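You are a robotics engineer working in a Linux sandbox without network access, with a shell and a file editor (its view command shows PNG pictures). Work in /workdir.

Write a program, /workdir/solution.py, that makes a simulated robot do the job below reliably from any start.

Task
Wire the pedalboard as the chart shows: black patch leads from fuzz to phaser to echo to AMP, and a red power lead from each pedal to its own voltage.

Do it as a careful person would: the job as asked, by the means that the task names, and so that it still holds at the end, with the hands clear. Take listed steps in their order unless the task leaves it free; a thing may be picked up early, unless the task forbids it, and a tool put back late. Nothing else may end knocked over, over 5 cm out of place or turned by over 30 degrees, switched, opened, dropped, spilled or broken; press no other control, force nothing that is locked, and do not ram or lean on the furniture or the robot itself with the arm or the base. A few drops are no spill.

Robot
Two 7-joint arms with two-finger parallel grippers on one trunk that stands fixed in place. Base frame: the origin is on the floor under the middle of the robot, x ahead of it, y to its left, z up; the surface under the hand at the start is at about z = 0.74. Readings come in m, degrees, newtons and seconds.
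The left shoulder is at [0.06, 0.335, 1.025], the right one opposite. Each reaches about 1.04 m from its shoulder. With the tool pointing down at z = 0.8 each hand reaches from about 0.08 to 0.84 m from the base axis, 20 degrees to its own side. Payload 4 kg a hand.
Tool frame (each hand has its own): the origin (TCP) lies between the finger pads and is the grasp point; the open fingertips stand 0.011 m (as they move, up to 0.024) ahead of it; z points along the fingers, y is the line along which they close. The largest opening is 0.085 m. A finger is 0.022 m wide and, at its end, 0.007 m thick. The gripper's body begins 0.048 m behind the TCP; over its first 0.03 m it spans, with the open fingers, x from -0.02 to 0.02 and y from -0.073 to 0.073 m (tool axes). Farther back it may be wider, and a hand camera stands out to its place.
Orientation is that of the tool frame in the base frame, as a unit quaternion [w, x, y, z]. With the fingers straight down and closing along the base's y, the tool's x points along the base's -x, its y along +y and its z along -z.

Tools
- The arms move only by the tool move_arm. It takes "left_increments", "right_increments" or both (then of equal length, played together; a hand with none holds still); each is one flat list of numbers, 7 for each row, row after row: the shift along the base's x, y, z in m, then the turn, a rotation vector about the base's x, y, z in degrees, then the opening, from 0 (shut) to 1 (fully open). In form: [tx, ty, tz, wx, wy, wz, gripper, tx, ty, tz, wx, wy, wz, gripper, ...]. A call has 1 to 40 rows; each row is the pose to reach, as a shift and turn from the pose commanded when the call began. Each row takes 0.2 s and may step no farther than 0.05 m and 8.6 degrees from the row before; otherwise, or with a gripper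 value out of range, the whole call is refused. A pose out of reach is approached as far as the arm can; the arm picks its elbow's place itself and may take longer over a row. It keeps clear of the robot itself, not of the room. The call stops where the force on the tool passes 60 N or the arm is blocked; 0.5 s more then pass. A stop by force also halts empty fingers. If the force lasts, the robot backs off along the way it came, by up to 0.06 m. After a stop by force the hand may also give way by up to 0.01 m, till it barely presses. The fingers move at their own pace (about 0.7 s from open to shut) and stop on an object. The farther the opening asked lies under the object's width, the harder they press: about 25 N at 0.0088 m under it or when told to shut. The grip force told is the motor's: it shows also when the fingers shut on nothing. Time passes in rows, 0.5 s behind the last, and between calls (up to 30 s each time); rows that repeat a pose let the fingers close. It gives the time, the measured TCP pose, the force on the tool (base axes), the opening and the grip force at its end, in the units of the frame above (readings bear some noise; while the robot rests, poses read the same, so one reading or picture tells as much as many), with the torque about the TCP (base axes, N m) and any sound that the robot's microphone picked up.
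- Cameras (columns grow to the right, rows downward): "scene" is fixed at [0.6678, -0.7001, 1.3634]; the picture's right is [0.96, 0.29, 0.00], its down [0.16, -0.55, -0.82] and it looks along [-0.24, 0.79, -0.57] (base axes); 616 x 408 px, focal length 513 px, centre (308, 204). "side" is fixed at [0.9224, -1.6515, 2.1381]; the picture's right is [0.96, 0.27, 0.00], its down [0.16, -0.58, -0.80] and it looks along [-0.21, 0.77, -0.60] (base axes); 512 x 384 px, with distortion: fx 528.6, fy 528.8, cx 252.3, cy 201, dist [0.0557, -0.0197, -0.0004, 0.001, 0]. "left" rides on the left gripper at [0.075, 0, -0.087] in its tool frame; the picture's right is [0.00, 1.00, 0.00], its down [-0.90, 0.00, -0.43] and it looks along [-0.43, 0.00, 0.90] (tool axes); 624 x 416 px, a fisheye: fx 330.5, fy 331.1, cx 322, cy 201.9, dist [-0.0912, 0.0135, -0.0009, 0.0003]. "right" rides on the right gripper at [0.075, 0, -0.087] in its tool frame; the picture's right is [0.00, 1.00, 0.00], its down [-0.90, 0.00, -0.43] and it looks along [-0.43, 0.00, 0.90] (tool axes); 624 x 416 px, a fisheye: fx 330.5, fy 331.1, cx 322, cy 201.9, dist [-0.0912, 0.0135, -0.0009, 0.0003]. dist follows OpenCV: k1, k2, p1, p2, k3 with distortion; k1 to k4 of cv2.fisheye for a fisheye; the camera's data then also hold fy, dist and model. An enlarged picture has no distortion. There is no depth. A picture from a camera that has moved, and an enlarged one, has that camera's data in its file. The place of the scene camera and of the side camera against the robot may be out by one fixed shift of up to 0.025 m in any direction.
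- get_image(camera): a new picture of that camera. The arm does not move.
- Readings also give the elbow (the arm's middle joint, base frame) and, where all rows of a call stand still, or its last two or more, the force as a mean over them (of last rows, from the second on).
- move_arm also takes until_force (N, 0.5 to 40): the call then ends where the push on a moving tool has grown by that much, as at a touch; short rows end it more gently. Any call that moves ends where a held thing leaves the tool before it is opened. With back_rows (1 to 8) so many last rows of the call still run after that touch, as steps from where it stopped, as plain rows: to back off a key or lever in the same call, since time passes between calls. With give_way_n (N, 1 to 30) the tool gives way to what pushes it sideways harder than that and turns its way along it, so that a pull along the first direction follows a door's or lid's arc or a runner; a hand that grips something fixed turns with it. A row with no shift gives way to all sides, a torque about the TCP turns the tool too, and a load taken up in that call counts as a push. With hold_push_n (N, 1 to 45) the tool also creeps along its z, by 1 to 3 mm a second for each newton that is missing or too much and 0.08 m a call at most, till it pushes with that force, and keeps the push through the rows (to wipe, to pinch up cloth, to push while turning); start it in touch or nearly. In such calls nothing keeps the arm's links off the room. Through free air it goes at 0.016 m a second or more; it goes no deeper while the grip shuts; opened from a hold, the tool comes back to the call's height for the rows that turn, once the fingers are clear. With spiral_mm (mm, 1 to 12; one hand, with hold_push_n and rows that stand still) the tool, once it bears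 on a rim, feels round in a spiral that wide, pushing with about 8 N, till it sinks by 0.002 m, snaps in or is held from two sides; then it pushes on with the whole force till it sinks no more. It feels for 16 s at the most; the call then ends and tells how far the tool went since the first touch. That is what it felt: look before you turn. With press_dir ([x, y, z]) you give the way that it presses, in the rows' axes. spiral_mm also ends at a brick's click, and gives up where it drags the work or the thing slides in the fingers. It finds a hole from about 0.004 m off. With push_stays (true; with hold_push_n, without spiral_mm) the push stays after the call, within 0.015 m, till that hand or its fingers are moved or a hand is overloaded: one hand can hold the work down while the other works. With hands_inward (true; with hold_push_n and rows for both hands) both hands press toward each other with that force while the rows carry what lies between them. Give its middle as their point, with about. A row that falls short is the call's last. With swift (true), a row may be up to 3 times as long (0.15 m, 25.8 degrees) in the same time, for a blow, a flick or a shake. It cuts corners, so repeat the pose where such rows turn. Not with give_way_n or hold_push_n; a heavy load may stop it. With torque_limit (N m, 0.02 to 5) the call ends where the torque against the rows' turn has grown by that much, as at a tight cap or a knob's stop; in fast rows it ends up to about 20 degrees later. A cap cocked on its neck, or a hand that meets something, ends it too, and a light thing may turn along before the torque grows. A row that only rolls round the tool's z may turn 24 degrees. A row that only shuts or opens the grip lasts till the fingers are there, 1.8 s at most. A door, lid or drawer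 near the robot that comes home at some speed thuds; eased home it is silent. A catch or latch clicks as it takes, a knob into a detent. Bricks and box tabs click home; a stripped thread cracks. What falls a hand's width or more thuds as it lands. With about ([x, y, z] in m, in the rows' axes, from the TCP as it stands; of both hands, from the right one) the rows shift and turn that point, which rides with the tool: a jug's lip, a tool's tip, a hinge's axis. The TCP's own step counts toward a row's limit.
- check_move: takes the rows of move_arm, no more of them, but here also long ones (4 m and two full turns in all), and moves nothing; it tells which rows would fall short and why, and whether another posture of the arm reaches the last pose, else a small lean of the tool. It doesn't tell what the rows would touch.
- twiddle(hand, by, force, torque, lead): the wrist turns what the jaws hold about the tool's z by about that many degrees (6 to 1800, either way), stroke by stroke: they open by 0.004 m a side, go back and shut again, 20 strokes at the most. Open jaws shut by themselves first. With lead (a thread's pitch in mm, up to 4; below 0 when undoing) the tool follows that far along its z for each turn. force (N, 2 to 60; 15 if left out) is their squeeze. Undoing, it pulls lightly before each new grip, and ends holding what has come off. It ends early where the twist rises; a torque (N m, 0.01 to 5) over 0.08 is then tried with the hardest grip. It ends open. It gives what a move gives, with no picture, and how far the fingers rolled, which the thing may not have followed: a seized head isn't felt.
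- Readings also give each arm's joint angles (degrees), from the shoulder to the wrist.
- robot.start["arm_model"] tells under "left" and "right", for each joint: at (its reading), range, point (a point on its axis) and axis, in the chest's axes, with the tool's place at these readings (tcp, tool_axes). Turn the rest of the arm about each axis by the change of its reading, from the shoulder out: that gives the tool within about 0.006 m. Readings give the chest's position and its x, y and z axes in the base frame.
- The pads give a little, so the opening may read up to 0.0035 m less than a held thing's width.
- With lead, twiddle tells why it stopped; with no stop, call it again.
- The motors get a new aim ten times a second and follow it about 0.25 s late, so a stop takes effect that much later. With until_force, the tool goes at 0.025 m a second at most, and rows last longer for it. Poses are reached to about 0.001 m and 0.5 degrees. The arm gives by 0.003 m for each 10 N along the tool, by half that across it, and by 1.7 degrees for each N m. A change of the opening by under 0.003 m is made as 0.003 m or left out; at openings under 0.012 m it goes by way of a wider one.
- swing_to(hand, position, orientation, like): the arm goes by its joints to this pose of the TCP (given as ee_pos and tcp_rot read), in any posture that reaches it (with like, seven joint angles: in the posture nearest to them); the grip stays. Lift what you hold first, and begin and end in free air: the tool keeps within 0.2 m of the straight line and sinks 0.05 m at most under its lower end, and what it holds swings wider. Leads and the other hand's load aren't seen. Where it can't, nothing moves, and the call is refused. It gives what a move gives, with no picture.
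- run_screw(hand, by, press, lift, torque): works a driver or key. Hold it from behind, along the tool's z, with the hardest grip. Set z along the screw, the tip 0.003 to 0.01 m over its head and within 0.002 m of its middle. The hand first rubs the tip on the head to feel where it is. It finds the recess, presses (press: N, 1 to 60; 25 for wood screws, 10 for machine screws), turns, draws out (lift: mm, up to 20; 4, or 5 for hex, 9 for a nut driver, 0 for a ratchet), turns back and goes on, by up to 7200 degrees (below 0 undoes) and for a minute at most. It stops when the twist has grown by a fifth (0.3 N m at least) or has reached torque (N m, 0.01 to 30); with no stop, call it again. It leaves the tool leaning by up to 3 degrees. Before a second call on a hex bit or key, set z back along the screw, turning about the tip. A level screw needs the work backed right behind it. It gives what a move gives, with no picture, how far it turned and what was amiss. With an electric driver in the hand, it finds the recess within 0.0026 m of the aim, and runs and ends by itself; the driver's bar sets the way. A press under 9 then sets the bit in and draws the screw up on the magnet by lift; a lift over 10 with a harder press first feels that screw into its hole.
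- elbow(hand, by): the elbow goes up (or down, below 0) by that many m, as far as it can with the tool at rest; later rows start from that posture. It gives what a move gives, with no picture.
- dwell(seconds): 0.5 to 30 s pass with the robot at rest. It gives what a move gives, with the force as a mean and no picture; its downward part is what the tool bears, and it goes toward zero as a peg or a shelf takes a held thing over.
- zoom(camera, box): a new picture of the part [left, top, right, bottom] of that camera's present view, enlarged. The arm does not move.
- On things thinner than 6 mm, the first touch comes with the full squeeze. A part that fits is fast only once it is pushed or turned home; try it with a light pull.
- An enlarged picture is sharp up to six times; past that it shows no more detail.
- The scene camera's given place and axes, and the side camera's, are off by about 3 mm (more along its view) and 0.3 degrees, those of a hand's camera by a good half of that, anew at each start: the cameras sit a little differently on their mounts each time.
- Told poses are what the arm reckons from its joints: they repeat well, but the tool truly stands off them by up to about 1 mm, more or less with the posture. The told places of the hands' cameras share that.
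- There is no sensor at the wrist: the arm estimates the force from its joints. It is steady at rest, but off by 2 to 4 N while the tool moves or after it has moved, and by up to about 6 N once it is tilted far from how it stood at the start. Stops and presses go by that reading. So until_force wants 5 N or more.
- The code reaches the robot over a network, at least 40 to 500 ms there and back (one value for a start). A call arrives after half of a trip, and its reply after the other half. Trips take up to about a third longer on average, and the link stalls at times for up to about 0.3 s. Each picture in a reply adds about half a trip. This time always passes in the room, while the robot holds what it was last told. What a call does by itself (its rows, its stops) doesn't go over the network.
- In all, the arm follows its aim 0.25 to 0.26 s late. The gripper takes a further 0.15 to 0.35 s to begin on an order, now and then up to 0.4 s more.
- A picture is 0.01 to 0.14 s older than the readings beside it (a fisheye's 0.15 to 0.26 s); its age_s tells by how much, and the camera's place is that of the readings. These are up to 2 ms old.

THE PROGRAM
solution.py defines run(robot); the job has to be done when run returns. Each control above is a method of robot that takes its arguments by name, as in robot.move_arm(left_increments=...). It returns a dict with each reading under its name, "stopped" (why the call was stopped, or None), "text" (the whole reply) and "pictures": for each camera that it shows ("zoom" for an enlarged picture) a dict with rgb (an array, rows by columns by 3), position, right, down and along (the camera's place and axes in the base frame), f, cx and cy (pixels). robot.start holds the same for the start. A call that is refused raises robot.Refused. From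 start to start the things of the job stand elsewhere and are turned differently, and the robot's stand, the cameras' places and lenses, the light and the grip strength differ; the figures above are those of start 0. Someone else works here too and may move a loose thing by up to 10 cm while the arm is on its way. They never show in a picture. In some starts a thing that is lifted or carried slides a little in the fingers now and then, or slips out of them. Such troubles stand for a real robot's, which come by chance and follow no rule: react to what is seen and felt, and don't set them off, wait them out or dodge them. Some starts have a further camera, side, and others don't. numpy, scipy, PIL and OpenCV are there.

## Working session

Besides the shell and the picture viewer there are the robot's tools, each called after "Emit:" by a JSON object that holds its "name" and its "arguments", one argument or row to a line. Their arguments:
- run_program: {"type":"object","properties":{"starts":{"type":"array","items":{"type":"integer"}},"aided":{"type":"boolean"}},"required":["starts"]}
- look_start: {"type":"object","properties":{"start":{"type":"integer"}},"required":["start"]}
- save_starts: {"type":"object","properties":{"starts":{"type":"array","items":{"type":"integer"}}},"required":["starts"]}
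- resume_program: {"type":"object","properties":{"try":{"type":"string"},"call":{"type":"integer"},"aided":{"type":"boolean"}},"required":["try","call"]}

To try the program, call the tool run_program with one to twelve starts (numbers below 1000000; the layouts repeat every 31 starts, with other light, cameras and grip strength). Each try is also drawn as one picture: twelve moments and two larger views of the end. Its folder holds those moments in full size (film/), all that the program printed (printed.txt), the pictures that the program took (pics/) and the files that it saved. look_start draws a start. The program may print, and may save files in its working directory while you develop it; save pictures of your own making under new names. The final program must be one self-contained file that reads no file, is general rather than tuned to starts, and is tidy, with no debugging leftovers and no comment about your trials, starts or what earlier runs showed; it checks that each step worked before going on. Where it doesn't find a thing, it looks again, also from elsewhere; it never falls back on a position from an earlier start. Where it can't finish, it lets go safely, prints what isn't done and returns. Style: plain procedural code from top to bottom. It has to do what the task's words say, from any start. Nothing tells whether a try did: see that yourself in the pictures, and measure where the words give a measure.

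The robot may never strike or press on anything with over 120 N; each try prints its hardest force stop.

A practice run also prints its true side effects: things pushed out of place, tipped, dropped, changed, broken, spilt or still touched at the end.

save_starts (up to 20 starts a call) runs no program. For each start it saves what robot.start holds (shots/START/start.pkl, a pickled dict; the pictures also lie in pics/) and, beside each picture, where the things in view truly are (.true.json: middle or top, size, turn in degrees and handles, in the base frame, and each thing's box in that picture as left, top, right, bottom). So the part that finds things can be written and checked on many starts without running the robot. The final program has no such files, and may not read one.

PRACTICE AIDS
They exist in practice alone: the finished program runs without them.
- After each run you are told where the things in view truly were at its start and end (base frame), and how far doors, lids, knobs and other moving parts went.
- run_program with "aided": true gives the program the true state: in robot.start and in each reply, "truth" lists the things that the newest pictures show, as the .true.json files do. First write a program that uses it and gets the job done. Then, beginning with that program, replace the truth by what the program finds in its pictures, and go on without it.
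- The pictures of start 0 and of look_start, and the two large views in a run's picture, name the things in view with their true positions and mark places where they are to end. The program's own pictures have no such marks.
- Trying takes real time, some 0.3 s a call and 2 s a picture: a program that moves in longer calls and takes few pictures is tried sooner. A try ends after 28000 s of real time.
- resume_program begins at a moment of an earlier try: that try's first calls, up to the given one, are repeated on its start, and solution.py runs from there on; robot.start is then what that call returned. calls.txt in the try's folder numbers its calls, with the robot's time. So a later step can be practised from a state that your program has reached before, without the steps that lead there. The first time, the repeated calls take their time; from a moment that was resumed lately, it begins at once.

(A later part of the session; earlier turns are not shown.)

```bash
cd /workdir; cat src/d_plan.py
```

```text
# ---------------------------------------------------------------- choosing a grip

def beneath(points):
    return points * [1, 1, 0] + (TABLE + 0.005) * UP


def map_room(plan, leads, plugs):
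    """Add to the plan the places taken by cables and plugs, and how far each place is from them."""
    taken = np.uint8(np.maximum(plan['patch'], plan['power']) > 0.45)
    hanging = [lead['path'][k:k + 2] for lead in leads if lead['path'] is not None
               for k in np.flatnonzero(lead['path'][:-1, 2] > TABLE + 0.009)]
    for piece in hanging:
        paint(plan, taken, piece, 9, 0)
    for piece in hanging:
        paint(plan, taken, beneath(piece), 4, 1)
    for plug in plugs:
        shape = PLUGS[plug['kind']]
        paint(plan, taken, beneath(plug_line(plug, -0.010, 0.011)), int(2000 * shape['radius']) - 1, 1)
        paint(plan, taken, beneath(plug_line(plug, BARREL, shape['tip'] - 0.002)), 5, 1)
    plan.update(plugs=plugs, taken=taken, room=ndimage.distance_transform_edt(taken == 0) / 1000)


def without(plan, lead):
    """The plan with the room that there will be once the lead is lifted."""
    taken = plan['taken'].copy()
    paint(plan, taken, lead['path'], 11, 0)
    for plug in filter(None, lead['ends']):
        paint(plan, taken, plug_line(plug, -TAIL, PLUGS[plug['kind']]['tip']), 19, 0)
    return dict(plan, room=ndimage.distance_transform_edt(taken == 0) / 1000)


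def map_overhead(plan, leads, sockets):
    """Add to the plan what a plug may lie under (cables, seated plugs, the board's edge) and the finished loops."""
    board = plan['frame']
    points = [lead['path'] for lead in leads if lead['path'] is not None]
    points += [place(board, SOCKETS[socket], np.arange(0.0, 0.045, 0.005), JACK_Z) for socket in sockets]
    edge = [place(board, np.arange(-0.03, 0.5, 0.005), 0.012, BOX_Z[0])]
    loops = [lead['path'] for lead in leads if all(end and 'socket' in end for end in lead['ends'])]
    plan.update(overhead=np.vstack(points + edge), loops=spatial.cKDTree(np.vstack(loops + edge)[:, :2]))


def way_out(plan, plug):
    """How far the plug must be drawn back so that it lifts nothing with its front."""
    tip = PLUGS[plug['kind']]['tip']
    behind, across, _ = ((plan['overhead'] - plug['centre']) @ attitude(plug['yaw'])).T
    crossing = (abs(across) < 0.007) & (behind < 0.0) & (-behind < tip + 0.004)
    return np.max(tip + 0.012 + behind[crossing], initial=0.0)


def room_at(plan, points):
    return read(plan, 'room', beneath(points))


def finger_room(plan, position, axes, gap):
    """How far the nearest cable or plug is from the middle of either fingertip."""
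    x, y = np.meshgrid(np.linspace(-0.009, 0.009, 5), [-gap / 2 - 0.0035, gap / 2 + 0.0035])
    return room_at(plan, position + np.c_[x.ravel(), y.ravel(), np.full(10, FINGERTIP)] @ axes.T).min()


def hand_shape(gap):
    """Points on the outside of the gripper and its camera, in the tool frame."""
    z = np.linspace(FINGERTIP, -0.1, 22)
    levels = [-0.1, -0.068, -0.027, -0.013, FINGERTIP]
    x = np.interp(z, levels, [0.042, 0.022, 0.016, 0.012, 0.011])
    y = np.interp(z, levels, [0.045, 0.067, gap / 2 + 0.032, gap / 2 + 0.014, gap / 2 + 0.007])
    camera = [(a, b, c) for a, c in ((0.098, -0.072), (0.075, -0.082), (0.055, -0.09)) for b in (-0.025, 0, 0.025)]
    return np.vstack([np.c_[a * x, b * y, z] for a in (-1, 1) for b in (-1, 0, 1)] + [camera])


def board_room(job, position, axes, gap):
    """How far the hand, coming down from above, stays from the board, its knobs and the seated plugs."""
    solids = [(-0.03, 0.498, -0.12, 0.011, BOX_Z[0]), (-0.016, 0.484, -0.1, 0.0, BOX_Z[1]),
              (-0.005, 0.473, -0.1, -0.02, BOX_Z[1] + 0.017), (-0.1, 0.6, -0.4, -0.11, 1.06)]
    solids += [(SOCKETS[s] - 0.007, SOCKETS[s] + 0.007, 0.0, 0.042, JACK_Z + 0.007) for s in filled(job)]
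    points = position + hand_shape(gap) @ axes.T
    u, v = on_board(job['board'], points)
    u0, u1, v0, v1, top = np.array(solids).T[..., None]
    return np.max([u0 - u, u - u1, v0 - v, v - v1, points[:, 2] - top], axis=0).min()


def filled(job):
    return [socket for kind in PLUGS for sockets in job['seated'][kind] for socket in sockets]


def failures(job, point):
    return sum(np.linalg.norm(point - earlier) < 0.012 for earlier in job['failed'])


def grip_pose(point, angles, gap, ahead, floor):
    """Where the TCP stands to take a thing lying along the yaw, with the fingertips that far above the table."""
    axes = attitude(*angles)
    lowest = min((axes @ (x, y, FINGERTIP))[2] for x in (-0.011, 0.011) for y in (-gap / 2 - 0.007, gap / 2 + 0.007))
    upward = -attitude(angles[0], 0.0, angles[2])[:, 2]
    position = point + ahead * heading(angles[0])
    return position + upward * (TABLE + floor - lowest - position[2]) / upward[2]


def holding(held, centre, angles):
    """The stop at which a point held in the tool frame comes to a place."""
    return centre - attitude(*angles) @ held, tuple(angles)


def worst_reach(hand, stops):
    """The smallest reach margin along a way, also counting the room left in the wrist's last joint."""
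    margin = np.inf
    for (start, first), (end, last) in zip(stops, stops[1:]):
        first, last = (np.array([wound_yaw(hand, p, a[0]), *a[1:]]) for p, a in ((start, first), (end, last)))
        for t in np.linspace(0, 1, 2 + int(np.linalg.norm(end - start) / 0.05)):
            position, angles = start + t * (end - start), first + t * (last - first)
            twist = abs(angles[0] - middle_yaw(hand, position))
            margin = min(margin, reach_margin(hand, position, attitude(*angles)), 0.002 * (172.0 - twist))
            if margin < 0:
                return margin
    return margin


def socket_stop(board, grip, depth, rise=0.0):
    """The stop at which the held plug's tip is that deep in its socket."""
    centre = place(board, SOCKETS[grip['socket']], PLUGS[grip['kind']]['tip'] - depth, JACK_Z + rise)
    return holding(grip['held'], centre, (board[2], grip['angles'][1], grip['lean']))


def stand_off(board, grip, rise):
    return socket_stop(board, grip, PLUGS[grip['kind']]['tip'] - STAND_OFF, rise)


def viewing_stop(board, grip):
    """Before the socket, where the barrel's front shows against the board's dark edge but the pin hides nothing."""
    rise = 0.036 * np.tan(np.radians(48.0 - grip['angles'][1])) - 0.030
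    return stand_off(board, grip, np.clip(rise, -0.008, 0.02 if grip['kind'] == 'power' else 0.002))


def take_grip(grip, point, yaw):
    """The grip, set on a point of a lead that runs along the yaw."""
    angles = (yaw, *grip['angles'][1:])
    position = grip_pose(point, angles, grip['gap'], grip['ahead'], grip['floor'])
    return dict(grip, angles=angles, position=position, held=(point - position) @ attitude(*angles))


def grip_stops(grip):
    return [(grip['position'] + HOVER * UP, grip['angles']), (grip['position'], grip['angles'])]


def hoist_stops(board, grip):
    """Up till the whole lead hangs free, then down so that its other plug comes to lie on its bed."""
    centre, yaw = grip['landing']
    shape, angles = PLUGS[grip['kind']], (board[2], 28.0, 0.0)
    start = grip['plug']['centre'] - grip['retreat'] * heading(grip['angles'][0])
    foot = centre + (shape['tip'] - 0.006) * heading(yaw) + shape['droop'] * heading(board[2])
    slant = grip['slant'] * (foot - start)
    stops = [holding(grip['held'], start + 0.6 * slant + 0.19 * UP, grip['angles']),
             holding(grip['held'], start + slant + HOIST * UP, angles)]
    for back, height in ((0.0, HOIST), (0.0, shape['hang'] - 0.005), (0.48, shape['hang'] - 0.04), (0.8, 0.215), (1.0, 0.145)):
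        stops.append(holding(grip['held'], foot - back * shape['sweep'] * heading(yaw) + height * UP, angles))
    return stops + [stand_off(board, grip, 0.07)]


def carry_stops(board, grip):
    """From the table to just before the socket: drawn clear, lifted, hoisted if the lead is loose, across and down."""
    clear = grip['position'] - grip['retreat'] * heading(grip['angles'][0])
    stops = [(clear + 0.002 * UP, grip['angles']), (clear + (JACK_Z + CARRY - TABLE - 0.006) * UP, grip['angles'])]
    stops += hoist_stops(board, grip) if 'landing' in grip else []
    return stops + [stand_off(board, grip, CARRY), viewing_stop(board, grip)]


def fit_fingers(job, plan, grip, point, yaw, least_room):
    """The grip set on the point with the opening that has most room, and a cost for its tightness; or None."""
    options = []
    for play, tightness in ((0.011, 0.0), (0.0075, 1.0), (0.005, 2.5)):
        fitted = take_grip(dict(grip, gap=grip['width'] + play), point, yaw)
        axes = attitude(*fitted['angles'])
        room = finger_room(plan, fitted['position'], axes, fitted['gap'])
        if room >= least_room and board_room(job, fitted['position'], axes, fitted['gap']) > 0.003:
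            options.append(dict(fitted, cost=tightness + 2 * ramp(room, 0.007, 0.004) + 12 * ramp(room, 0.004, 0.0)))
            if room > 0.0055:
                break
    return min(options, key=lambda option: option['cost'], default=None)


def plugging_grips(job, plan, plug, socket):
    """The ways to take a plug so that it can go straight into the socket, each with a cost."""
    if not plug or within(job['table'], plug['centre']) < 0.0 or failures(job, plug['centre']) % 3 == 2:
        return []
    shape, board, grips = PLUGS[plug['kind']], job['board'], []
    common = {'kind': plug['kind'], 'plug': plug, 'socket': socket, 'width': 2 * shape['radius'], 'floor': 0.0007,
              'rest': 0.0, 'turn': 0, 'retreat': way_out(plan, plug)}
    for pitch, roll, back in itertools.product((8, 15, 0, 22, 29, -6), (0, -5, 5), (0.0, 0.005)):
        front = FINGERTIP * np.sin(np.radians(pitch)) + 0.011 * np.cos(np.radians(pitch))
        grip = dict(common, angles=(0, pitch, roll), ahead=BARREL - 0.004 - front - back)
        grip = fit_fingers(job, plan, grip, plug['centre'], plug['yaw'], 0.0042)
        if not grip or board_room(job, carry_stops(board, dict(grip, lean=0))[0][0], attitude(*grip['angles']), grip['gap']) < 0.002:
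            continue
        cost = grip['cost'] + 0.06 * abs(pitch - 10) + 0.3 * abs(roll) + 150 * back + 40 * grip['retreat']
        cost += 2.5 * failures(job, plug['centre']) + 4 * ramp(plug['score'], 0.65, 0.4)
        for hand in SHOULDER:
            for lean in (0, -12, 12):
                option = dict(grip, hand=hand, lean=lean)
                home = socket_stop(board, option, shape['tip'] - BARREL + 0.008)
                margin = worst_reach(hand, grip_stops(option) + carry_stops(board, option) + [home])
                if margin > 0.004:
                    extra = 0.1 * abs(lean) + 2.5 * ramp(margin, 0.035, 0.004) + (1.5 if hand == 'left' else 0)
                    grips.append(dict(option, cost=cost + extra))
                if margin > 0.03:
                    break
    return grips


def turning(path):
    return wrap(np.diff(bearing(np.diff(path, axis=0)))).sum()


def clear_of(board, connections, points):
    """How far points are from where these leads will hang, or from where their plugs will bar the hand."""
    x, spots = np.linspace(-1, 1, 41), [(-1.0, -1.0)]
    for sockets in connections:
        low, high = min(SOCKETS[s] for s in sockets), max(SOCKETS[s] for s in sockets)
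        sag = min(np.sqrt(0.136 ** 2 - (high - low) ** 2 / 4), 0.11) if high > low else 0.0
        for share in (1.0, 0.7, 0.4) if high - low < 0.14 else (1.0,):
            spots += zip((low + high + x * (high - low)) / 2, 0.045 + share * sag * (1 - x * x) ** 0.7)
        spots += itertools.product((low, high), (0.02, 0.04, 0.062))
    return spatial.cKDTree(spots).query(np.stack(on_board(board, points), -1))[0]


def made(job):
    return [sockets for kind in PLUGS for sockets in job['seated'][kind] if sockets]


def exposure(board, lead, connections):
    """How surely these connections will leave neither plug of a loose lead where it can be taken, from 0 to 1."""
    centres = np.array([plug['centre'] for plug in lead['ends'] if plug])
    return np.maximum(ramp(clear_of(board, connections, centres), 0.04, 0.02), ramp(on_board(board, centres)[1], 0.064, 0.054)).min()


def bed_costs(job, plan, centres, yaws, connections):
    """How badly plugs would lie at these places: crowded, near an edge or the board, covered or hard to reach."""
    board = job['board']
    along, across = (g.reshape(-1, 1, 1) for g in np.meshgrid((-0.025, -0.012, 0.0, 0.012, 0.025), (-0.012, 0.0, 0.012)))
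    bed = centres + along * heading(yaws) + across * heading(yaws + 90.0)
    (u, v), room = on_board(board, bed), room_at(plan, bed)
    cost = 5 * ramp(room.min(0), 0.016, 0.0) + 5 * ramp(room, 0.03, 0.0).mean(0) + 12 * ramp(clear_of(board, connections, centres), 0.04, 0.02)
    cost += 10 * ramp(within(job['table'], bed).min(0), 0.04, 0.0) + 10 * ramp(v.min(0), 0.075, 0.03) + 4 * ramp(u.max(0), 0.51, 0.53)
    spans = {hand: np.linalg.norm((centres - 0.04 * heading(yaws) - SHOULDER[hand])[:, :2], axis=1) for hand in SHOULDER}
    return cost + np.minimum(6 * ramp(abs(spans['right'] - 0.485), 0.2, 0.25), 2.5 + 6 * ramp(spans['left'], 0.64, 0.7))


def landings(job, plan, lead, socket, other):
    """Beds for the plug of a hoisted lead that is to go to the other socket, best first, each with its cost."""
    board = job['board']
    u, v, turn = (g.ravel() for g in np.meshgrid(np.arange(-0.03, 0.53, 0.01), np.arange(0.07, 0.26, 0.01), np.arange(-135, 136, 15)))
    centres, yaws = place(board, u, v, TABLE + 0.006), board[2] + turn
    bends = centres - 0.15 * heading(yaws)
    strain = np.linalg.norm(bends - place(board, SOCKETS[socket], 0.15, TABLE + 0.006), axis=1)
    near = (strain < 0.13) & (np.hypot(u - SOCKETS[socket], v - 0.04) < 0.25)
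    cost = bed_costs(job, without(plan, lead), centres[near], yaws[near], made(job))
    cost += 4 * ramp(strain[near], 0.06, 0.13) + 2 * ramp(abs(turn[near]), 90, 135) + 2 * ramp(within(job['table'], bends[near]), 0.0, -0.05)
    trail = centres[near] - np.reshape([0.04, 0.06, 0.08, 0.10], (-1, 1, 1)) * heading(yaws[near])
    cost += [5.0, 3.0, 2.0, 1.0] @ ramp(clear_of(board, made(job), trail), 0.025, 0.01)
    to_left = np.sum((place(board, SOCKETS[socket], 0.0, TABLE) - centres[near]) * heading(yaws[near] + 90.0), 1)
    cost += 5 * ramp(to_left * np.sign(SOCKETS[other] - SOCKETS[socket]), 0.04, 0.0)
    return [(cost[i], (centres[near][i], yaws[near][i])) for i in np.argsort(cost)[:400]]


def hoisting(board, grip, beds):
    """The grip with the best of the beds that the arm can serve, or None."""
    for cost, landing in beds:
        option = dict(grip, landing=landing, slant=1.0, cost=grip['cost'] + cost)
        if worst_reach(grip['hand'], hoist_stops(board, option)[2:]) > 0.01:
            for slant in (0.0, 0.3, 0.6, 1.0, 1.4):
                if worst_reach(grip['hand'], carry_stops(board, dict(option, slant=slant))[1:5]) > 0.004:
                    return dict(option, slant=slant)
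    return None


def first_end_grips(job, plan, lead, socket, other):
    """The ways to hoist a loose lead by either end and plug that into the socket. Leads soon covered cost less."""
    board, kind, grips = job['board'], lead['ends'][0]['kind'], []
    urgency = 3 * exposure(board, lead, made(job) + list(WIRING[kind][:2])) - 8 * on_board(board, lead['path'])[1].mean()
    beds = landings(job, plan, lead, socket, other)
    for plug in lead['ends']:
        options = sorted(plugging_grips(job, plan, plug, socket), key=lambda grip: grip['cost'])
        grips += [hoisting(board, grip, beds) for hand in SHOULDER for grip in [g for g in options if g['hand'] == hand][:3]]
    return [dict(grip, cost=grip['cost'] - urgency) for grip in grips if grip]


def lead_points(lead, end):
    """Places to take hold of a lead near one end: point, yaw toward that end, way on to the barrel, thickness."""
    plug, points = lead['ends'][end], []
    kind = next(e for e in lead['ends'] if e)['kind']
    if plug:
        spots = [(-0.004, 2 * PLUGS[kind]['radius']), (-0.012, 2 * PLUGS[kind]['radius']), (0.029, 0.0063)]
        points = [(plug['centre'] + s * heading(plug['yaw']), plug['yaw'], -s, width) for s, width in spots]
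    path = lead['path'] if end == 0 else lead['path'][::-1]
    for k in range(3, len(path) - 3, 2):
        rest = TAIL + 0.005 * k
        if path[k, 2] < TABLE + 0.006 and abs(turning(path[k - 3:k + 4])) < 50 and rest < 0.24:
            points.append((path[k] * [1, 1, 0] + (TABLE + 0.002) * UP, bearing(path[k - 2] - path[k + 2]), rest, PLUGS[kind]['cable']))
    return points


def shifting_grips(job, plan, lead, end, leads):
    """The ways to take hold of a lead so as to lay one of its plugs somewhere better, each with a cost."""
    others = np.vstack([np.zeros((1, 3))] + [other['path'] for other in leads if other is not lead and other['path'] is not None])
    plug, grips = lead['ends'][end], []
    common = {'lead': lead, 'end': end, 'retreat': way_out(plan, plug) if plug else 0.0}
    for point, yaw, rest, width in lead_points(lead, end):
        thick = width > 0.01
        if within(job['table'], point) < 0.006:
            continue
        risk = 0.0 if thick else 6 * ramp(np.linalg.norm((others - point)[:, :2], axis=1).min(), 0.012, 0.006)
        risk += 6 * (rest < 0 and plug['kind'] == 'power')
        for turn, (pitch, roll) in itertools.product((0, 180), TILTS):
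            grip = dict(common, angles=(0, pitch, roll), ahead=-FINGERTIP * np.sin(np.radians(pitch)), width=width, rest=rest, yaw=yaw,
                        point=point, turn=turn, floor=0.0005 if thick and not roll else -0.0007, plug=plug if rest < TAIL else None)
            grip = fit_fingers(job, plan, grip, point, yaw + turn, 0.0) if thick or not roll else None
            for hand in SHOULDER if grip else ():
                margin = worst_reach(hand, grip_stops(grip))
                cost = grip['cost'] + risk + 30 * abs(rest) + 0.03 * abs(pitch) + 0.08 * abs(roll) + 0.002 * turn
                cost += 2.5 * failures(job, point) + 1.5 * ramp(margin, 0.03, 0.004) + (0.7 if hand == 'left' else 0)
                if margin > 0.004:
                    grips.append(dict(grip, hand=hand, cost=cost))
    return grips


def lay_choices(board, grip):
    """Places for the gripped point, with the yaws that its plug gets there: turned by the hand, or trailing."""
    turns = np.arange(-120, 121, 20) if grip['plug'] else [0]
    u, v, turn = (g.ravel() for g in np.meshgrid(np.arange(0.04, 0.55, 0.012), np.arange(0.062, 0.28, 0.012), turns))
    points = place(board, u, v, grip['point'][2])
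    if grip['plug']:
        return points, grip['yaw'] + turn
    lead, end = grip['lead'], grip['end']
    back = (lead['ends'][end]['centre'] if lead['ends'][end] else lead['path'][-end]) - points
    taut = np.linalg.norm(back[:, :2], axis=1) > grip['rest'] + 0.015
    taut &= abs(wrap(bearing(back) - grip['yaw'])) < 120
    return points[taut], bearing(back[taut])


def lay_stops(job, plan, grip, connections):
    """The stops that lay the gripped plug on a free part of the table, clear of the connections, and their cost."""
    board, mate = job['board'], grip['lead']['ends'][1 - grip['end']]
    points, yaws = lay_choices(board, grip)
    centres, turn, shift = points + grip['rest'] * heading(yaws), wrap(yaws - grip['yaw']), points - grip['point']
    distance = np.linalg.norm(shift, axis=1)
    cost = bed_costs(job, plan, centres, yaws, connections) + 3 * ramp(room_at(plan, points), 0.012, 0.0)
    cost += 8 * ramp(within(job['table'], points), 0.025, 0.0) + 2 * ramp(abs(wrap(yaws - board[2])), 120, 180)
    cost += 16 * distance + 0.02 * abs(turn) + 6 * ramp(distance, 0.04, 0.02)
    for other in plan['plugs']:
        if other is not grip['lead']['ends'][grip['end']]:
            offset = other['centre'] - grip['point']
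            nearest = np.clip(shift @ offset / (distance ** 2 + 1e-9), 0, 1)[:, None] * shift
            cost += 3 * ramp(np.linalg.norm(offset - nearest, axis=1), 0.025, 0.012)
    way = grip['point'] + np.linspace(0.0, 1.0, 24)[:, None, None] * shift
    cost += (2 if grip['plug'] else 100) * (plan['loops'].query(way[..., :2], distance_upper_bound=0.008)[0].min(0) < 0.008)
    if mate:
        span = np.linalg.norm(points - 0.03 * heading(yaws) - mate['centre'] + 0.05 * heading(mate['yaw']), axis=1)
        cost += (300 if 'socket' in mate else 40) * np.maximum(span - (CABLE - 0.05 - max(grip['rest'], 0.0)), 0)
    clear = grip['position'] - grip['retreat'] * heading(grip['yaw']) + 0.003 * UP
    lift = (0.055 if grip['plug'] else 0.02 if grip['lead']['ends'][grip['end']] else 0.04 + 0.5 * grip['rest']) * UP
    for i in np.argsort(cost)[:min(300, np.sum(cost < 100))]:
        angles = (grip['angles'][0] + turn[i], grip['angles'][1], 0.0)
        goal = holding(grip['held'], points[i] + 0.002 * UP, angles)[0]
        stops = [(clear, grip['angles']), (clear + lift, grip['angles']), (goal + lift, angles), (goal, angles)]
        if min(board_room(job, p, attitude(*a), grip['gap']) for p, a in stops) > 0.002 and worst_reach(grip['hand'], stops) > 0.006:
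            return dict(grip, stops=stops, bed=centres[i], bed_yaw=yaws[i], cost=grip['cost'] + cost[i])
    return None
```

```bash
cd /workdir; cat src/e_act.py
```

```text
# ---------------------------------------------------------------- handling a plug

def ready(board, hand):
    return lookout(board, 0.28) if hand == 'right' else (place(board, 0.08, 0.17, 1.03), (board[2], 0, 0))


def take_turn(robot, job, hand):
    """Have only this hand over the table."""
    if job['working'] == hand:
        return
    if job['working']:
        other = job['working']
        take_posture(robot, other)
        go(robot, other, [ready(job['board'], other), (PARKED[other], (job['board'][2], 0, 0))], 0.0, settle=0)
    go(robot, hand, [ready(job['board'], hand)], 0.0)
    job['working'] = hand


def set_gap(robot, hand, gap):
    return nudge(robot, hand, np.zeros(3), gap, rows=3)


def let_go(robot, hand, gap):
    """Open the fingers and draw them straight up. If a cable holds them, slacken it and twist out of it."""
    if now[hand + '_finger_gap'] < gap - 0.003:
        set_gap(robot, hand, gap)
    position, angles = tool_pose(hand)[0], tool_angles(hand)
    for twist in (30.0, -60.0, 90.0, -120.0):
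        idle = np.array(now[hand + '_force'])
        if go(robot, hand, [(position * [1, 1, 0] + max(position[2], TABLE + 0.2) * UP, angles)], gap, step=0.02, settle=0, until_force=9.0):
            return
        if not now['stopped']:
            return
        log('TANGLE', now[hand + '_force'], idle, tool_pose(hand)[0])  #D
        position = tool_pose(hand)[0] + 0.03 * heading(bearing(now[hand + '_force'] - idle))
        position[2], gap, angles = max(position[2] - 0.05, BOX_Z[1] + 0.04), gap + 0.015, angles + [twist, 0, 0]
        go(robot, hand, [(position, angles)], gap, step=0.02, until_force=SNAG)
    now['tangled'] = True


def holds(hand, width):
    return -0.0036 < now[hand + '_finger_gap'] - width < 0.0016 and now[hand + '_finger_gap'] > 0.0008


def carry(robot, hand, stops):
    """Move what is held through the stops, but not against a cable that has caught."""
    return go(robot, hand, stops, 0.0, step=0.02, turn=7.0, settle=0, until_force=SNAG)


def lay_down(robot, hand, stops, gap):
    """Carry what is held to the last stop and leave it on the table; short of it, if a cable bars the way."""
    (position, angles), start = stops[-1], tool_pose(hand)[0]
    if now[hand + '_finger_gap'] > 0.0008:
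        if not carry(robot, hand, stops[:-1] + [(position + 0.012 * UP, angles)]):
            here, angles = tool_pose(hand)[0], tool_angles(hand)
            if np.linalg.norm((position - here)[:2]) > 0.008:
                back = (start - here) * [1, 1, 0]
                carry(robot, hand, [(here + back * 0.06 / max(np.linalg.norm(back), 0.06), angles)])
            position = tool_pose(hand)[0] * [1, 1, 0] + position[2] * UP
        go(robot, hand, [(position, angles)], 0.0, step=0.004, settle=0, until_force=8.0)
    let_go(robot, hand, gap)


def close_look(robot, hand, plug):
    """The plug as seen from just above, or None if it is no longer there."""
    frame = (*plug['centre'][:2], plug['yaw'] + 90.0)
    picture = zoom_on(robot, hand, place(frame, [-0.06, -0.06, 0.06, 0.06], [-0.045, 0.045] * 2, TABLE))
    plan = make_plan([picture], frame, (-0.065, 0.065), (-0.05, 0.05))
    seen = centre_plug(plan, polish_plug(plan, plug['kind'], plug['centre'], plug['yaw']))
    log('close look', np.round((seen['centre'] - plug['centre']) @ attitude(plug['yaw']) * 1000, 1), round(wrap(seen['yaw'] - plug['yaw']), 1), round(seen['score'], 2), round(plug['score'], 2))  #D
    mark('close', plug=plug, seen=seen)  #D
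    return seen if seen['score'] > 0.4 else None


def pinch(robot, grip):
    """Come down from the hover, shut the fingers and tell whether they hold something of the right width."""
    hand, position, angles = grip['hand'], grip['position'], grip['angles']
    if go(robot, hand, [(position + 0.016 * UP, angles)], grip['gap'], step=0.01, until_force=SNAG):
        go(robot, hand, [(position, angles)], grip['gap'], step=0.004, until_force=9.0)
        log('down', np.round((tool_pose(hand)[0] - position) * 1000, 1), now[hand + '_force'], now['stopped'])  #D
        if tool_pose(hand)[0][2] < position[2] + (0.005 if 'bed' in grip and grip['plug'] else 0.0018):
            set_gap(robot, hand, 0.0)
            log('gap', now[hand + '_finger_gap'], now[hand + '_grasp_force'], now[hand + '_force'])  #D
            return holds(hand, grip['width'])
    return False


def find_socket(picture, board, kind, socket):
    """The board, shifted so that the socket is where the picture shows it between the fingers; None if unseen."""
    cell, half, search = 0.0002, (26 if kind == 'patch' else 23), 45
    z, u = np.mgrid[half + search:-half - search - 1:-1, -half - search:half + search + 1] * cell
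    grid = place(board, SOCKETS[socket] + u, 0.0, JACK_Z + z)
    radius = np.hypot(*np.mgrid[-half:half + 1, -half:half + 1]) * cell
    pattern = radius > 0.0038 if kind == 'patch' else abs(radius - 0.00375) < 0.0003
    face = sample(picture, np.float32(picture['rgb']).mean(2), grid)
    match = cv2.matchTemplate(face, cv2.GaussianBlur(np.float32(pattern), (0, 0), 1.5), cv2.TM_CCOEFF_NORMED)
    row, column = np.unravel_index(match.argmax(), match.shape)
    eye = picture['position']
    sight = grid[row + half, column + half] - eye
    shift = eye + sight * (JACK_Z - eye[2]) / sight[2] - place(board, SOCKETS[socket], 0.0, JACK_Z)
    log('socket', socket, round(float(match.max()), 2), np.round(np.array(on_board((0, 0, board[2]), shift)) * 1000, 1))  #D
    mark('socket', board=board, socket=socket, kind=kind)  #D
    return board + [shift[0], shift[1], 0.0] if match.max() > (0.7 if kind == 'patch' else 0.5) else None


def find_held(picture, grip):
    """The grip, corrected for how the plug has tipped and slid, by the two ends of its barrel; None if unclear."""
    shape, (position, axes), (held, pitch) = PLUGS[grip['kind']], tool_pose(grip['hand']), grip['meant']
    ahead, aside, up = attitude(0.0, pitch) @ axes.T
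    slide, dip, side = (g.ravel() for g in np.mgrid[-0.015:0.0151:0.0005, -16:37:2.0, -0.0018:0.0019:0.0006])
    sin, cos = np.sin(np.radians(dip)), np.cos(np.radians(dip))
    lift = np.maximum(BARREL * abs(sin) + shape['radius'] * cos, shape['tip'] * sin + 0.003 * cos) - shape['radius']
    centres = position + axes @ held + np.c_[slide, side, lift] @ [ahead, aside, up]
    axis, top = np.c_[cos, -sin] @ [ahead, up], np.c_[sin, cos] @ [ahead, up]
    tones = np.log(cv2.GaussianBlur(np.float32(picture['rgb']), (0, 0), 1.2) + 20)

    def rim(along, radius=shape['radius'], arc=np.linspace(-0.9, 0.9, 12)[:, None]):
        points = (centres + along * axis)[:, None] + radius * (np.cos(arc) * top[:, None] + np.sin(arc) * aside)
        return sample(picture, tones, points, np.nan)

    front = rim(0.0136) - rim(0.0146)
    rear = ramp((rim(-0.015) - (rim(-0.0162) + rim(-0.0138)) / 2)[..., 1], 0.0, 0.3).mean(1)
    if grip['kind'] == 'power':
        front, sides = front @ [1, -1, 0], np.array([[-2.1], [2.1]])
        outline = [rim(along, radius, sides) - rim(along - 0.0015, radius + 0.0006, sides) for along, radius in ((-0.0243, 0.0026), (-0.021, 0.0033), (-0.0145, 0.005))]
        rear = 0.6 * rear + 0.4 * ramp(np.hstack(outline) @ [1, -1, 0], 0.0, 0.6).mean(1)
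    else:
        front = front.max(2)
    score = np.nan_to_num(np.sqrt(ramp(front, 0.0, 0.5).mean(1) * rear))
    best = (score * (1 - 0.004 * abs(dip) - 10 * abs(slide))).argmax()
    log('held', round(slide[best] * 1000, 1), dip[best], round(score[best], 2), round(rear[best], 2), round(side[best] * 1000, 1))  #D
    found = dict(grip, held=(centres[best] - position) @ axes * [1, 0, 1], angles=(grip['angles'][0], pitch + dip[best], 0.0))
    return found if score[best] > 0.45 else None


def line_up(robot, board, grip, strict):
    """Hold the plug level before its socket. Gives the board and the grip as they are seen there, or None."""
    hand = grip['hand']
    for look in range(3):
        if not (-10 < grip['angles'][1] < 46 and go(robot, hand, [viewing_stop(board, grip)], 0.0, step=0.012, until_force=SNAG)):
            return None
        position, axes = tool_pose(hand)
        tail = position + axes @ (grip['meant'][0] + [0.042, 0.0, 0.0])
        picture = zoom_on(robot, hand, [tail, place(board, SOCKETS[grip['socket']], 0.0, JACK_Z + 0.022)])
        mark('held', meant=grip['meant'])  #D
        seen = find_held(picture, grip) or (None if strict else grip)
        if not (seen and holds(hand, grip['width'])):
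            return None
        grip, tipped = seen, abs(seen['angles'][1] - grip['angles'][1]) > 5
        found = find_socket(picture, board, grip['kind'], grip['socket'])
        if found is not None and not tipped:
            return found, grip
    return None


def rock(robot, hand, centre, inward, shift, turn, gap):
    """Shift and turn the aim while the held plug, with centre on its axis, is rocked about that axis."""
    position, axes = tool_pose(hand)
    angles = []
    for side in (10.0, -10.0):
        twist = Rotation.from_rotvec(side * inward, degrees=True).as_matrix()
        if reach_margin(hand, centre + twist @ (position - centre), twist @ axes) > 0.002:
            angles += [side / 2, side, side / 2, 0.0]
    angles = angles or [0.0, 0.0]
    shares = np.arange(1, len(angles) + 1) / len(angles)
    rows = [float(x) for t, a in zip(shares, angles) for x in (*(t * shift), *(t * turn + a * inward), gap / OPENING)]
    return note(robot.move_arm(**{hand + '_increments': rows}, about=[float(x) for x in centre - position]))


def press(robot, hand, centre, inward, travel, limit, gap):
    """Push a plug inward in short steps, rocking it where it binds, up to a snap or the end of the travel.

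    The arm yields under the push; the aim makes up for that and gives way to side forces, so the plug stays
    straight. Gives how far the hand went."""
    (start, axes), idle, width = tool_pose(hand), np.array(now[hand + '_force']), now[hand + '_finger_gap']
    slope = np.tan(np.radians(tool_angles(hand)[1]))
    aim, relief, load = np.zeros(3), np.zeros(3), np.zeros(3)
    gone, stalls = 0.0, 0
    while not now['snapped'] and gone < travel and stalls < 4 and (gap or now[hand + '_finger_gap'] > width - 0.0004):
        force, lag = -load @ inward, aim @ inward - gone
        step = np.clip(min((limit - force) / 2200, limit / 1500 - lag), 0.0, 0.003 if force < 4.0 else 0.002)
        side = load + force * inward
        relief = np.clip(relief + 0.0002 * side * ramp(np.linalg.norm(side), 2.0, 5.0), -0.0025, 0.0025)
        shift = (aim @ inward + step) * inward + relief + slope * max(lag, 0.0) * UP - aim
        turn = np.clip(Rotation.from_matrix(axes @ tool_pose(hand)[1].T).as_rotvec(degrees=True), -0.7, 0.7) * (force > 4.0)
        if force > 7.0 or lag > 0.0045:
            reply = rock(robot, hand, centre + gone * inward, inward, shift, turn, gap)
        else:
            reply = nudge(robot, hand, shift, gap, rows=2, turn=turn)
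        aim, before = aim + shift, gone
        gone, load = (tool_pose(hand)[0] - start) @ inward, now[hand + '_force'] - idle
        stalls = stalls + 1 if step < 0.001 and gone - before < 0.0006 else 0
        log('   push aim %.1f gone %.1f F %.1f' % (aim @ inward * 1000, gone * 1000, -load @ inward), np.round(load @ attitude(bearing(inward)) * [1, 1, -1], 1)[1:], now[hand + '_finger_gap'], np.round(relief * 1000, 1), 'SNAP' * now['snapped'])  #D
        if reply['stopped']:
            return gone
    if aim @ inward - gone > 0.0015:
        nudge(robot, hand, tool_pose(hand)[0] - start - aim, gap)
    return gone


def push_home(robot, board, grip, depth):
    """Close the fingers behind the barrel of a plug that stands in its socket, and push it till it snaps."""
    hand, shape, inward = grip['hand'], PLUGS[grip['kind']], heading(board[2])
    full, gap = shape['tip'] - BARREL, shape['cable'] + 0.0015
    for limit in (16.0, 22.0):
        log('BOOT', round(depth, 4))  #D
        position, angles = socket_stop(board, grip, depth - 0.034)
        set_gap(robot, hand, 0.022)
        go(robot, hand, [(position, angles), (position - 0.009 * UP, angles)], 0.022, step=0.006, until_force=SNAG)
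        set_gap(robot, hand, gap)
        centre = place(board, SOCKETS[grip['socket']], shape['tip'] - depth + 0.034, JACK_Z)
        press(robot, hand, centre, inward, full - depth + 0.016, limit, gap)
        if now['snapped']:
            return True
        depth -= 0.004
    return False


def insert(robot, board, grip, rise):
    """Work the plug into its socket. Gives 'home', 'out' (it is before the socket again) or 'stuck'."""
    hand, tip, inward = grip['hand'], PLUGS[grip['kind']]['tip'], heading(board[2])
    full, depth, now['snapped'] = tip - BARREL, -0.005, False
    go(robot, hand, [socket_stop(board, grip, depth, rise)], 0.0, step=0.01, until_force=SNAG)
    centre = place(board, SOCKETS[grip['socket']], tip - depth, JACK_Z + rise)
    depth += press(robot, hand, centre, inward, full + 0.010, 14.0, 0.0)
    if not now['snapped'] and (grip['kind'] == 'power' or depth < 0.4 * full):
        log('PULL', round(depth, 4))  #D
        return 'out' if carry(robot, hand, [socket_stop(board, grip, -0.012, rise)]) or depth < 0.003 else 'stuck'
    return 'home' if now['snapped'] or push_home(robot, board, grip, min(depth, full - 0.004)) else 'stuck'


def take(robot, grip):
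    """Go above the grip's place, look closely at its plug and pinch. Gives the grip as it is held, or None."""
    hand, plug = grip['hand'], grip['plug']
    arrived = go(robot, hand, grip_stops(grip)[:1], grip['gap'])
    seen = arrived and plug and close_look(robot, hand, plug)
    if seen:
        grip = take_grip(dict(grip, plug=seen), seen['centre'] - grip['rest'] * heading(seen['yaw']), seen['yaw'] + grip['turn'])
    if arrived and (seen or 'socket' not in grip) and pinch(robot, grip):
        return grip
    let_go(robot, hand, grip['gap'])
    return None


def connect(robot, job, grip):
    """Take the plug, carry it to its socket and push it home; else put it back. Gives what became of it."""
    hand, board = grip['hand'], job['board']
    grip = take(robot, grip)
    if not grip:
        return 'missed'
    position, axes = tool_pose(hand)
    grip['held'] = (grip['plug']['centre'] - position) @ axes * [1, 0, 1]
    grip['meant'] = grip['held'], grip['angles'][1]
    way = carry_stops(board, grip)
    arrived = carry(robot, hand, way[:-1]) and holds(hand, grip['width'])
    log('carried', arrived, now[hand + '_finger_gap'], now[hand + '_force'], now[hand + '_joint angles'])  #D
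    for rise in (0.0, -0.0025, 0.0025, -0.005) if arrived else ():
        seen = line_up(robot, board, grip, strict=grip['kind'] == 'power' and job['view'] < 4)
        if not seen:
            break
        board, grip = seen
        result = insert(robot, board, grip, rise)
        if result != 'out':
            let_go(robot, hand, grip['width'] + 0.009)
            return result
    above = tool_pose(hand)[0] * [1, 1, 0] + max(way[-2][0][2], tool_pose(hand)[0][2]) * UP
    lifted = tool_pose(hand)[0][2] > way[0][0][2] + 0.02
    lay_down(robot, hand, [(above, tool_angles(hand)), way[1]] * int(lifted) + [way[0]], grip['gap'])
    return 'out'


# ---------------------------------------------------------------- the job

def search_board(robot, job):
    """Look for the board afresh, with the right hand out of the fixed camera's way."""
    for spot, yaw in (((0.40, -0.30, 1.20), 0.0), ((0.36, -0.02, 1.20), 45.0), ((0.30, -0.62, 1.16), 0.0)):
        go(robot, 'right', [(np.array(spot), (yaw, 10, 0))], 0.0)
        board, score = spot_board([note(robot.get_image(camera=c))['pictures'][c] for c in ('scene', 'right')])
        log('search', board, score)  #D
        if score > 2.0:
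            job['board'] = board
            return


def survey(robot, job):
    """Look down on the table; update the board's pose and give the plan, or None if the board isn't found."""
    take_turn(robot, job, 'right')
    take_posture(robot, 'right')
    for attempt in range(4):
        board = job['board']
        go(robot, 'right', [lookout(board, (0.28, 0.22, 0.33)[(job['view'] + attempt) % 3])], 0.0)
        pictures = [zoom_on(robot, 'right', place(board, [a, a, b, b], [-0.11, 0.31] * 2, [BOX_Z[1], TABLE] * 2))
                    for a, b in ((-0.09, 0.3), (0.22, 0.61))]
        fitted, match = fit_board(pictures, board)
        log('survey', np.round(fitted, 4), round(match, 2), now['clock'])  #D
        if match < 0.2:
            search_board(robot, job)
            continue
        job['board'] = fitted
        if np.hypot(*(fitted - board)[:2]) < 0.03:
            mark('survey', board=fitted, seated=job['seated'], earlier=job['earlier'], mates=job['mates'], table=job['table'])  #D
            return make_plan(pictures, fitted, (-0.1, 0.64), (-0.03, 0.34))
    return None


def check_seats(robot, job):
    """Survey the table, and strike off the sockets that are seen to be empty from two sides. Gives the plan."""
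    suspects = [(kind, sockets, socket) for kind in PLUGS for sockets in job['seated'][kind] for socket in sockets]
    for look in range(2):
        plan = survey(robot, job)
        if plan is None:
            return None
        suspects = [(kind, sockets, socket) for kind, sockets, socket in suspects
                    if seat_score(plan, job['board'], kind, socket, socket in job['stuck']) < 0.3]
        if not suspects:
            break
        log('SUSPECT', [s[2] for s in suspects])  #D
        job['view'] += 1
    for kind, sockets, socket in suspects:
        sockets.remove(socket)
        job['stuck'].pop(socket, None)
        job['mates'].pop(socket, None)
    return plan


def read_table(job, plan):
    """The leads of each kind, each with how sure their pairing is. Adds to the plan where there is room."""
    job['table'] = job['table'] or table_outline(plan)
    map_hidden(plan, filled(job))
    found, leads, plugs = {}, [], []
    for kind in PLUGS:
        seen = find_plugs(plan, job['table'], kind)
        found[kind] = find_leads(plan, job['table'], kind, seen, job['seated'][kind], job['earlier'][kind], job['mates'])
        job['earlier'][kind] = [np.array([end['centre'] for end in lead['ends']]) for lead in found[kind][0]
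                                if all(end and 'socket' not in end for end in lead['ends'])]
        leads += found[kind][0]
        plugs += [plug for plug in seen if plug['score'] > 0.6]
    map_room(plan, leads, plugs)
    map_overhead(plan, leads, filled(job))
    return found


def plug_one_end(robot, job, grips, done):
    """Try the best of the plugging grips that the arm can follow. Tells whether there was one."""
    refusals = []
    for grip in sorted(grips, key=lambda grip: grip['cost']):
        sort = (grip['hand'], grip['socket'], grip['plug']['yaw'])
        if refusals.count(sort) == 3:
            continue
        take_turn(robot, job, grip['hand'])
        way, home = carry_stops(job['board'], grip), socket_stop(job['board'], grip, PLUGS[grip['kind']]['tip'] - BARREL + 0.006)
        log('try', grip['hand'], grip['socket'], np.int32(np.array(on_board(job['board'], grip['plug']['centre'])) * 1000), grip['angles'][1:], grip['lean'], 'gap', round(grip['gap'], 4), 'retreat', round(grip['retreat'], 3), round(grip['cost'], 1), 'landing' in grip and (np.int32(np.array(on_board(job['board'], grip['landing'][0])) * 1000), int(wrap(grip['landing'][1] - job['board'][2])), grip['slant']))  #D
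        if can_follow(robot, grip['hand'], grip_stops(grip) + way[:2] + way[-2:] + [home]):
            result = connect(robot, job, grip)
            log({'home': 'SEATED', 'out': 'FAILED', 'missed': 'FAILED', 'stuck': 'STUCK'}[result], grip['socket'], now['clock'])  #D
            if result in ('missed', 'out'):
                job['failed'] += [grip['plug']['centre']] * (2 if result == 'out' and done else 1)
            else:
                done.append(grip['socket'])
                job['mates'] = {s: spot for s, spot in job['mates'].items() if s not in done}
                if 'landing' in grip:
                    job['mates'][grip['socket']] = grip['landing'][0]
                if result == 'stuck':
                    job['stuck'][grip['socket']] = dict(grip, pushes=0)
            return True
        refusals.append(sort)
    return False


def best_shifts(job, plan, ends, leads, connections):
    """The best ways to lay one of the ends where it can be seen and taken, clear of the connections."""
    grips = sorted((grip for lead, end in ends for grip in shifting_grips(job, plan, lead, end, leads)), key=lambda grip: grip['cost'])
    shifts, spots = [], []
    for grip in grips:
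        spot = (grip['hand'], grip['rest'], grip['yaw'], grip['turn'])
        if spots.count(spot) < 2 and len(spots) < 24:
            spots.append(spot)
            shifts += filter(None, [lay_stops(job, plan, grip, connections)])
    return sorted(shifts, key=lambda shift: shift['cost'])


def shift_one_end(robot, job, shifts):
    """Carry out the first of the shifts that the arm can follow. Tells whether there was one."""
    for shift in shifts[:8]:
        take_turn(robot, job, shift['hand'])
        log('SHIFT', shift['hand'], np.int32(np.array(on_board(job['board'], shift['point'])) * 1000), np.round(shift['angles']), shift['rest'], 'to', np.int32(np.array(on_board(job['board'], shift['bed'])) * 1000), int(wrap(shift['bed_yaw'] - job['board'][2])), round(shift['cost'], 1))  #D
        if can_follow(robot, shift['hand'], grip_stops(shift) + shift['stops']):
            job['failed'].append(shift['point'])
            if take(robot, shift):
                lay_down(robot, shift['hand'], shift['stops'], shift['gap'])
                plug = shift['lead']['ends'][shift['end']]
                for pair in job['earlier'][plug['kind']] if plug else ():
                    pair[np.all(pair == plug['centre'], axis=1)] = shift['bed']
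                if 'socket' in shift['lead']['ends'][0]:
                    job['mates'][shift['lead']['ends'][0]['socket']] = shift['bed']
            return True
    return False


def loose(leads):
    return [lead for lead in leads if lead['ends'][0] and 'socket' not in lead['ends'][0]]


def make_way(robot, job, plan, found, sockets):
    """Lay aside a plug of a power lead that the connection would cover altogether. Tells whether one was moved."""
    for lead in loose(found['power'][0]):
        ends = [(lead, end) for end, plug in enumerate(lead['ends']) if plug and plug['score'] > 0.6 and failures(job, plug['centre']) < 2]
        if exposure(job['board'], lead, made(job) + [sockets]) > max(exposure(job['board'], lead, made(job)), 0.6):
            log('WAY')  #D
            shifts = best_shifts(job, plan, ends, found['patch'][0] + found['power'][0], WIRING['patch'])
            if shift_one_end(robot, job, [shift for shift in shifts if shift['plug'] and shift['cost'] < 16]):
                return True
    return False


def push_again(robot, job, grip):
    """Give a plug that stopped short in its socket another push."""
    hand, board, depth = grip['hand'], job['board'], 0.4 * (PLUGS[grip['kind']]['tip'] - BARREL)
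    take_turn(robot, job, hand)
    grip['pushes'], now['snapped'] = grip['pushes'] + 1, False
    if go(robot, hand, [socket_stop(board, grip, depth - 0.034, rise) for rise in (0.10, 0.05)], 0.022) and push_home(robot, board, grip, depth):
        del job['stuck'][grip['socket']]
    let_go(robot, hand, 0.022)


def next_step(robot, job, plan, kind, index, attempt):
    """Bring a connection one step on: make way for it, plug in one end, or lay a plug where it can be taken."""
    found, sockets, done = read_table(job, plan), WIRING[kind][index], job['seated'][kind][index]
    leads, margin = found[kind]
    log('leads', [(round(l['cost'], 1), [e and (e.get('socket') or (*np.int32(np.array(on_board(job['board'], e['centre'])) * 1000).tolist(), int(wrap(e['yaw'] - job['board'][2])), round(float(e['score']), 2))) for e in l['ends']]) for l in leads], round(margin, 1))  #D
    if done:
        lead = next(lead for lead in leads if lead['ends'][0] and lead['ends'][0].get('socket') == done[0])
        ends, unsure = [(lead, 1)], margin < 3.0 or lead['ends'][1] is None
        if unsure and attempt == 0:
            log('UNSURE')  #D
            return
        grips = [] if unsure and attempt < 4 else plugging_grips(job, plan, lead['ends'][1], sockets[sockets[0] == done[0]])
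    elif kind == 'patch' and attempt < 3 and make_way(robot, job, plan, found, sockets):
        return
    else:
        ends = list(itertools.product(loose(leads), (0, 1)))
        grips = [grip for lead in loose(leads) for order in (sockets, sockets[::-1]) for grip in first_end_grips(job, plan, lead, *order)]
    if plug_one_end(robot, job, grips, done):
        return
    if not shift_one_end(robot, job, best_shifts(job, plan, ends, found['patch'][0] + found['power'][0], made(job))):
        job['failed'] += [lead['ends'][end]['centre'] for lead, end in ends if lead['ends'][end]]
        log('NOTHING TO DO')  #D


def wire(robot, job):
    """Work through the connections in the chart's order. One that won't go is left till the others are made."""
    connections = [(kind, index) for kind in WIRING for index in range(3)]
    tries = dict.fromkeys(connections, 0)
    for step in range(80):
        plan = None if now['tangled'] else check_seats(robot, job)
        unmade = [c for c in connections if len(job['seated'][c[0]][c[1]]) < 2 and tries[c] < 20]
        stuck = [grip for grip in job['stuck'].values() if grip['pushes'] < 2]
        if plan is None or not unmade + stuck:
            return
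        if stuck:
            push_again(robot, job, stuck[0])
            continue
        kind, index = min(unmade, key=lambda c: tries[c] // 14)
        before = len(filled(job)) - len(job['stuck'])
        next_step(robot, job, plan, kind, index, tries[kind, index])
        progress = len(filled(job)) - len(job['stuck']) > before
        tries[kind, index] = 0 if progress else tries[kind, index] + 1
        job['view'] = 0 if progress else job['view'] + 1


def run(robot):
    note(robot.start)
    for hand in SHOULDER:
        lenses[hand] = mount(hand, robot.start['pictures'][hand])
    board, score = spot_board([robot.start['pictures'][camera] for camera in ('scene', 'left', 'right')])
    job = {'board': board, 'table': None, 'working': None, 'view': 0, 'failed': [], 'stuck': {}, 'mates': {},
           'seated': {kind: [[], [], []] for kind in WIRING}, 'earlier': {kind: [] for kind in WIRING}}
    try:
        for hand in ('left', 'right'):
            take_posture(robot, hand)
            true_camera(robot, hand)
            if hand == 'left':
                go(robot, hand, [(PARKED[hand], (board[2], 0, 0))], 0.0, settle=0)
        if score < 2.0:
            search_board(robot, job)
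        wire(robot, job)
    except robot.Refused as refusal:
        print('The robot refused a move:', refusal)
        let_go(robot, job['working'] or 'right', 0.024)
    missing = [socket for socket in SOCKETS if socket not in filled(job) or socket in job['stuck']]
    print('Not plugged home: ' + ', '.join(missing) if missing else 'All six leads are connected.')
```

```bash
cd /workdir; ls runs | tail -15; ls runs/034_start1253; cd dev; python3 lg.py '034*1253*' | head -40; sed -n 15,26p ../runs/034_start1253/calls.txt | cut -c1-250
```

```text
033_start40
033_start47
033_start66
034_start1246
034_start1251
034_start1252
034_start1253
034_start1255
034_start1257
034_start1258
034_start1259
034_start1260
034_start1262
034_start1263
034_start1267
calls.txt
film
film.png
log.txt
marks.pkl
pics
printed.txt
solution.py
034_start1253  | 12:FUZZOUT@212,103 THUD21 | 53:PHASERIN@248,130 | 85:ECHOIN@138,134 | 128:PHASEROUT@213,128 | 162:AMP@187,233 | 205:ECHOOUT@480,163 | 239:FUZZ9V@314,53 | 272:shift@237,142/40>191,193 | 284:SUPPLY9V@273,134 | 308:PHASER18V@298,178 | 339:SUPPLY18V@266,203 | 365:ECHO12V@400,219 | 397:SUPPLY12V@313,198 

15 52.7 s move_arm
16 52.9 s zoom
17 56.0 s move_arm
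18 57.7 s move_arm
19 59.4 s move_arm
20 66.4 s move_arm
21 70.1 s move_arm
22 73.5 s move_arm
23 75.6 s elbow
24 79.0 s move_arm
25 82.5 s move_arm
26 86.0 s move_arm
```

```bash
cd /workdir; cat dev/debug.py; grep -n -i "thud" -r runs/*/printed.txt | cut -c1-200 | head -30
```

```text
import pickle, copy, traceback, time
_marks = []; _n = [0]; _kept = []
np.set_printoptions(suppress=True, precision=4, linewidth=200, legacy='1.25')
def log(*a):
    with open('log.txt', 'a') as f: print('[%d]' % _n[0], *a, file=f)
def brief(r):
    return [l[:300] for l in r['text'].split('\n') if l and not any(l.startswith(k) for k in ('left_', 'right_', 'chest', 'clock', 'left j', 'right j'))]
def keep(p, hand):
    _kept.append(dict({k: v for k, v in p.items() if k != 'rgb'}, call=_n[0], hand=hand, tool=tool_pose(hand), gap=now[hand + '_finger_gap'], truth=now.get('truth'))); return p
def mark(tag, **k):
    _marks.append(dict(copy.deepcopy(k), tag=tag, call=_n[0], pics=_kept[-2:] if tag == 'survey' else _kept[-1:]))
    pickle.dump(dict(marks=_marks, kept=_kept, fix={h: lenses[h]['fix'] for h in lenses}), open('marks.pkl', 'wb'))
class _Count:
    def __init__(s, r): s.r = r; s.start = r.start; s.Refused = r.Refused
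    def __getattr__(s, name):
        def f(**k):
            _n[0] += 1
            if _n[0] > 720: raise RuntimeError("call cap")
            r = getattr(s.r, name)(**k)
            extra = [l for l in brief(r) if 'snap' not in l] if name in ('move_arm', 'swing_to') else None
            if extra: log('   !', extra)
            return r
        return f
_run = run
def run(robot):
    log('begin')
    try: _run(_Count(robot))
    except Exception:
        log(traceback.format_exc()); print(traceback.format_exc()[-600:])
    t = open('log.txt').read(); print({k: t.count(k) for k in ('SEATED', 'FAILED', 'SHIFT', 'BOOT', 'PULL', 'STUCK', 'SUSPECT', 'UNSURE', 'NOTHING', 'TANGLE') if k in t}, 'cpu', int(time.process_time()))
```

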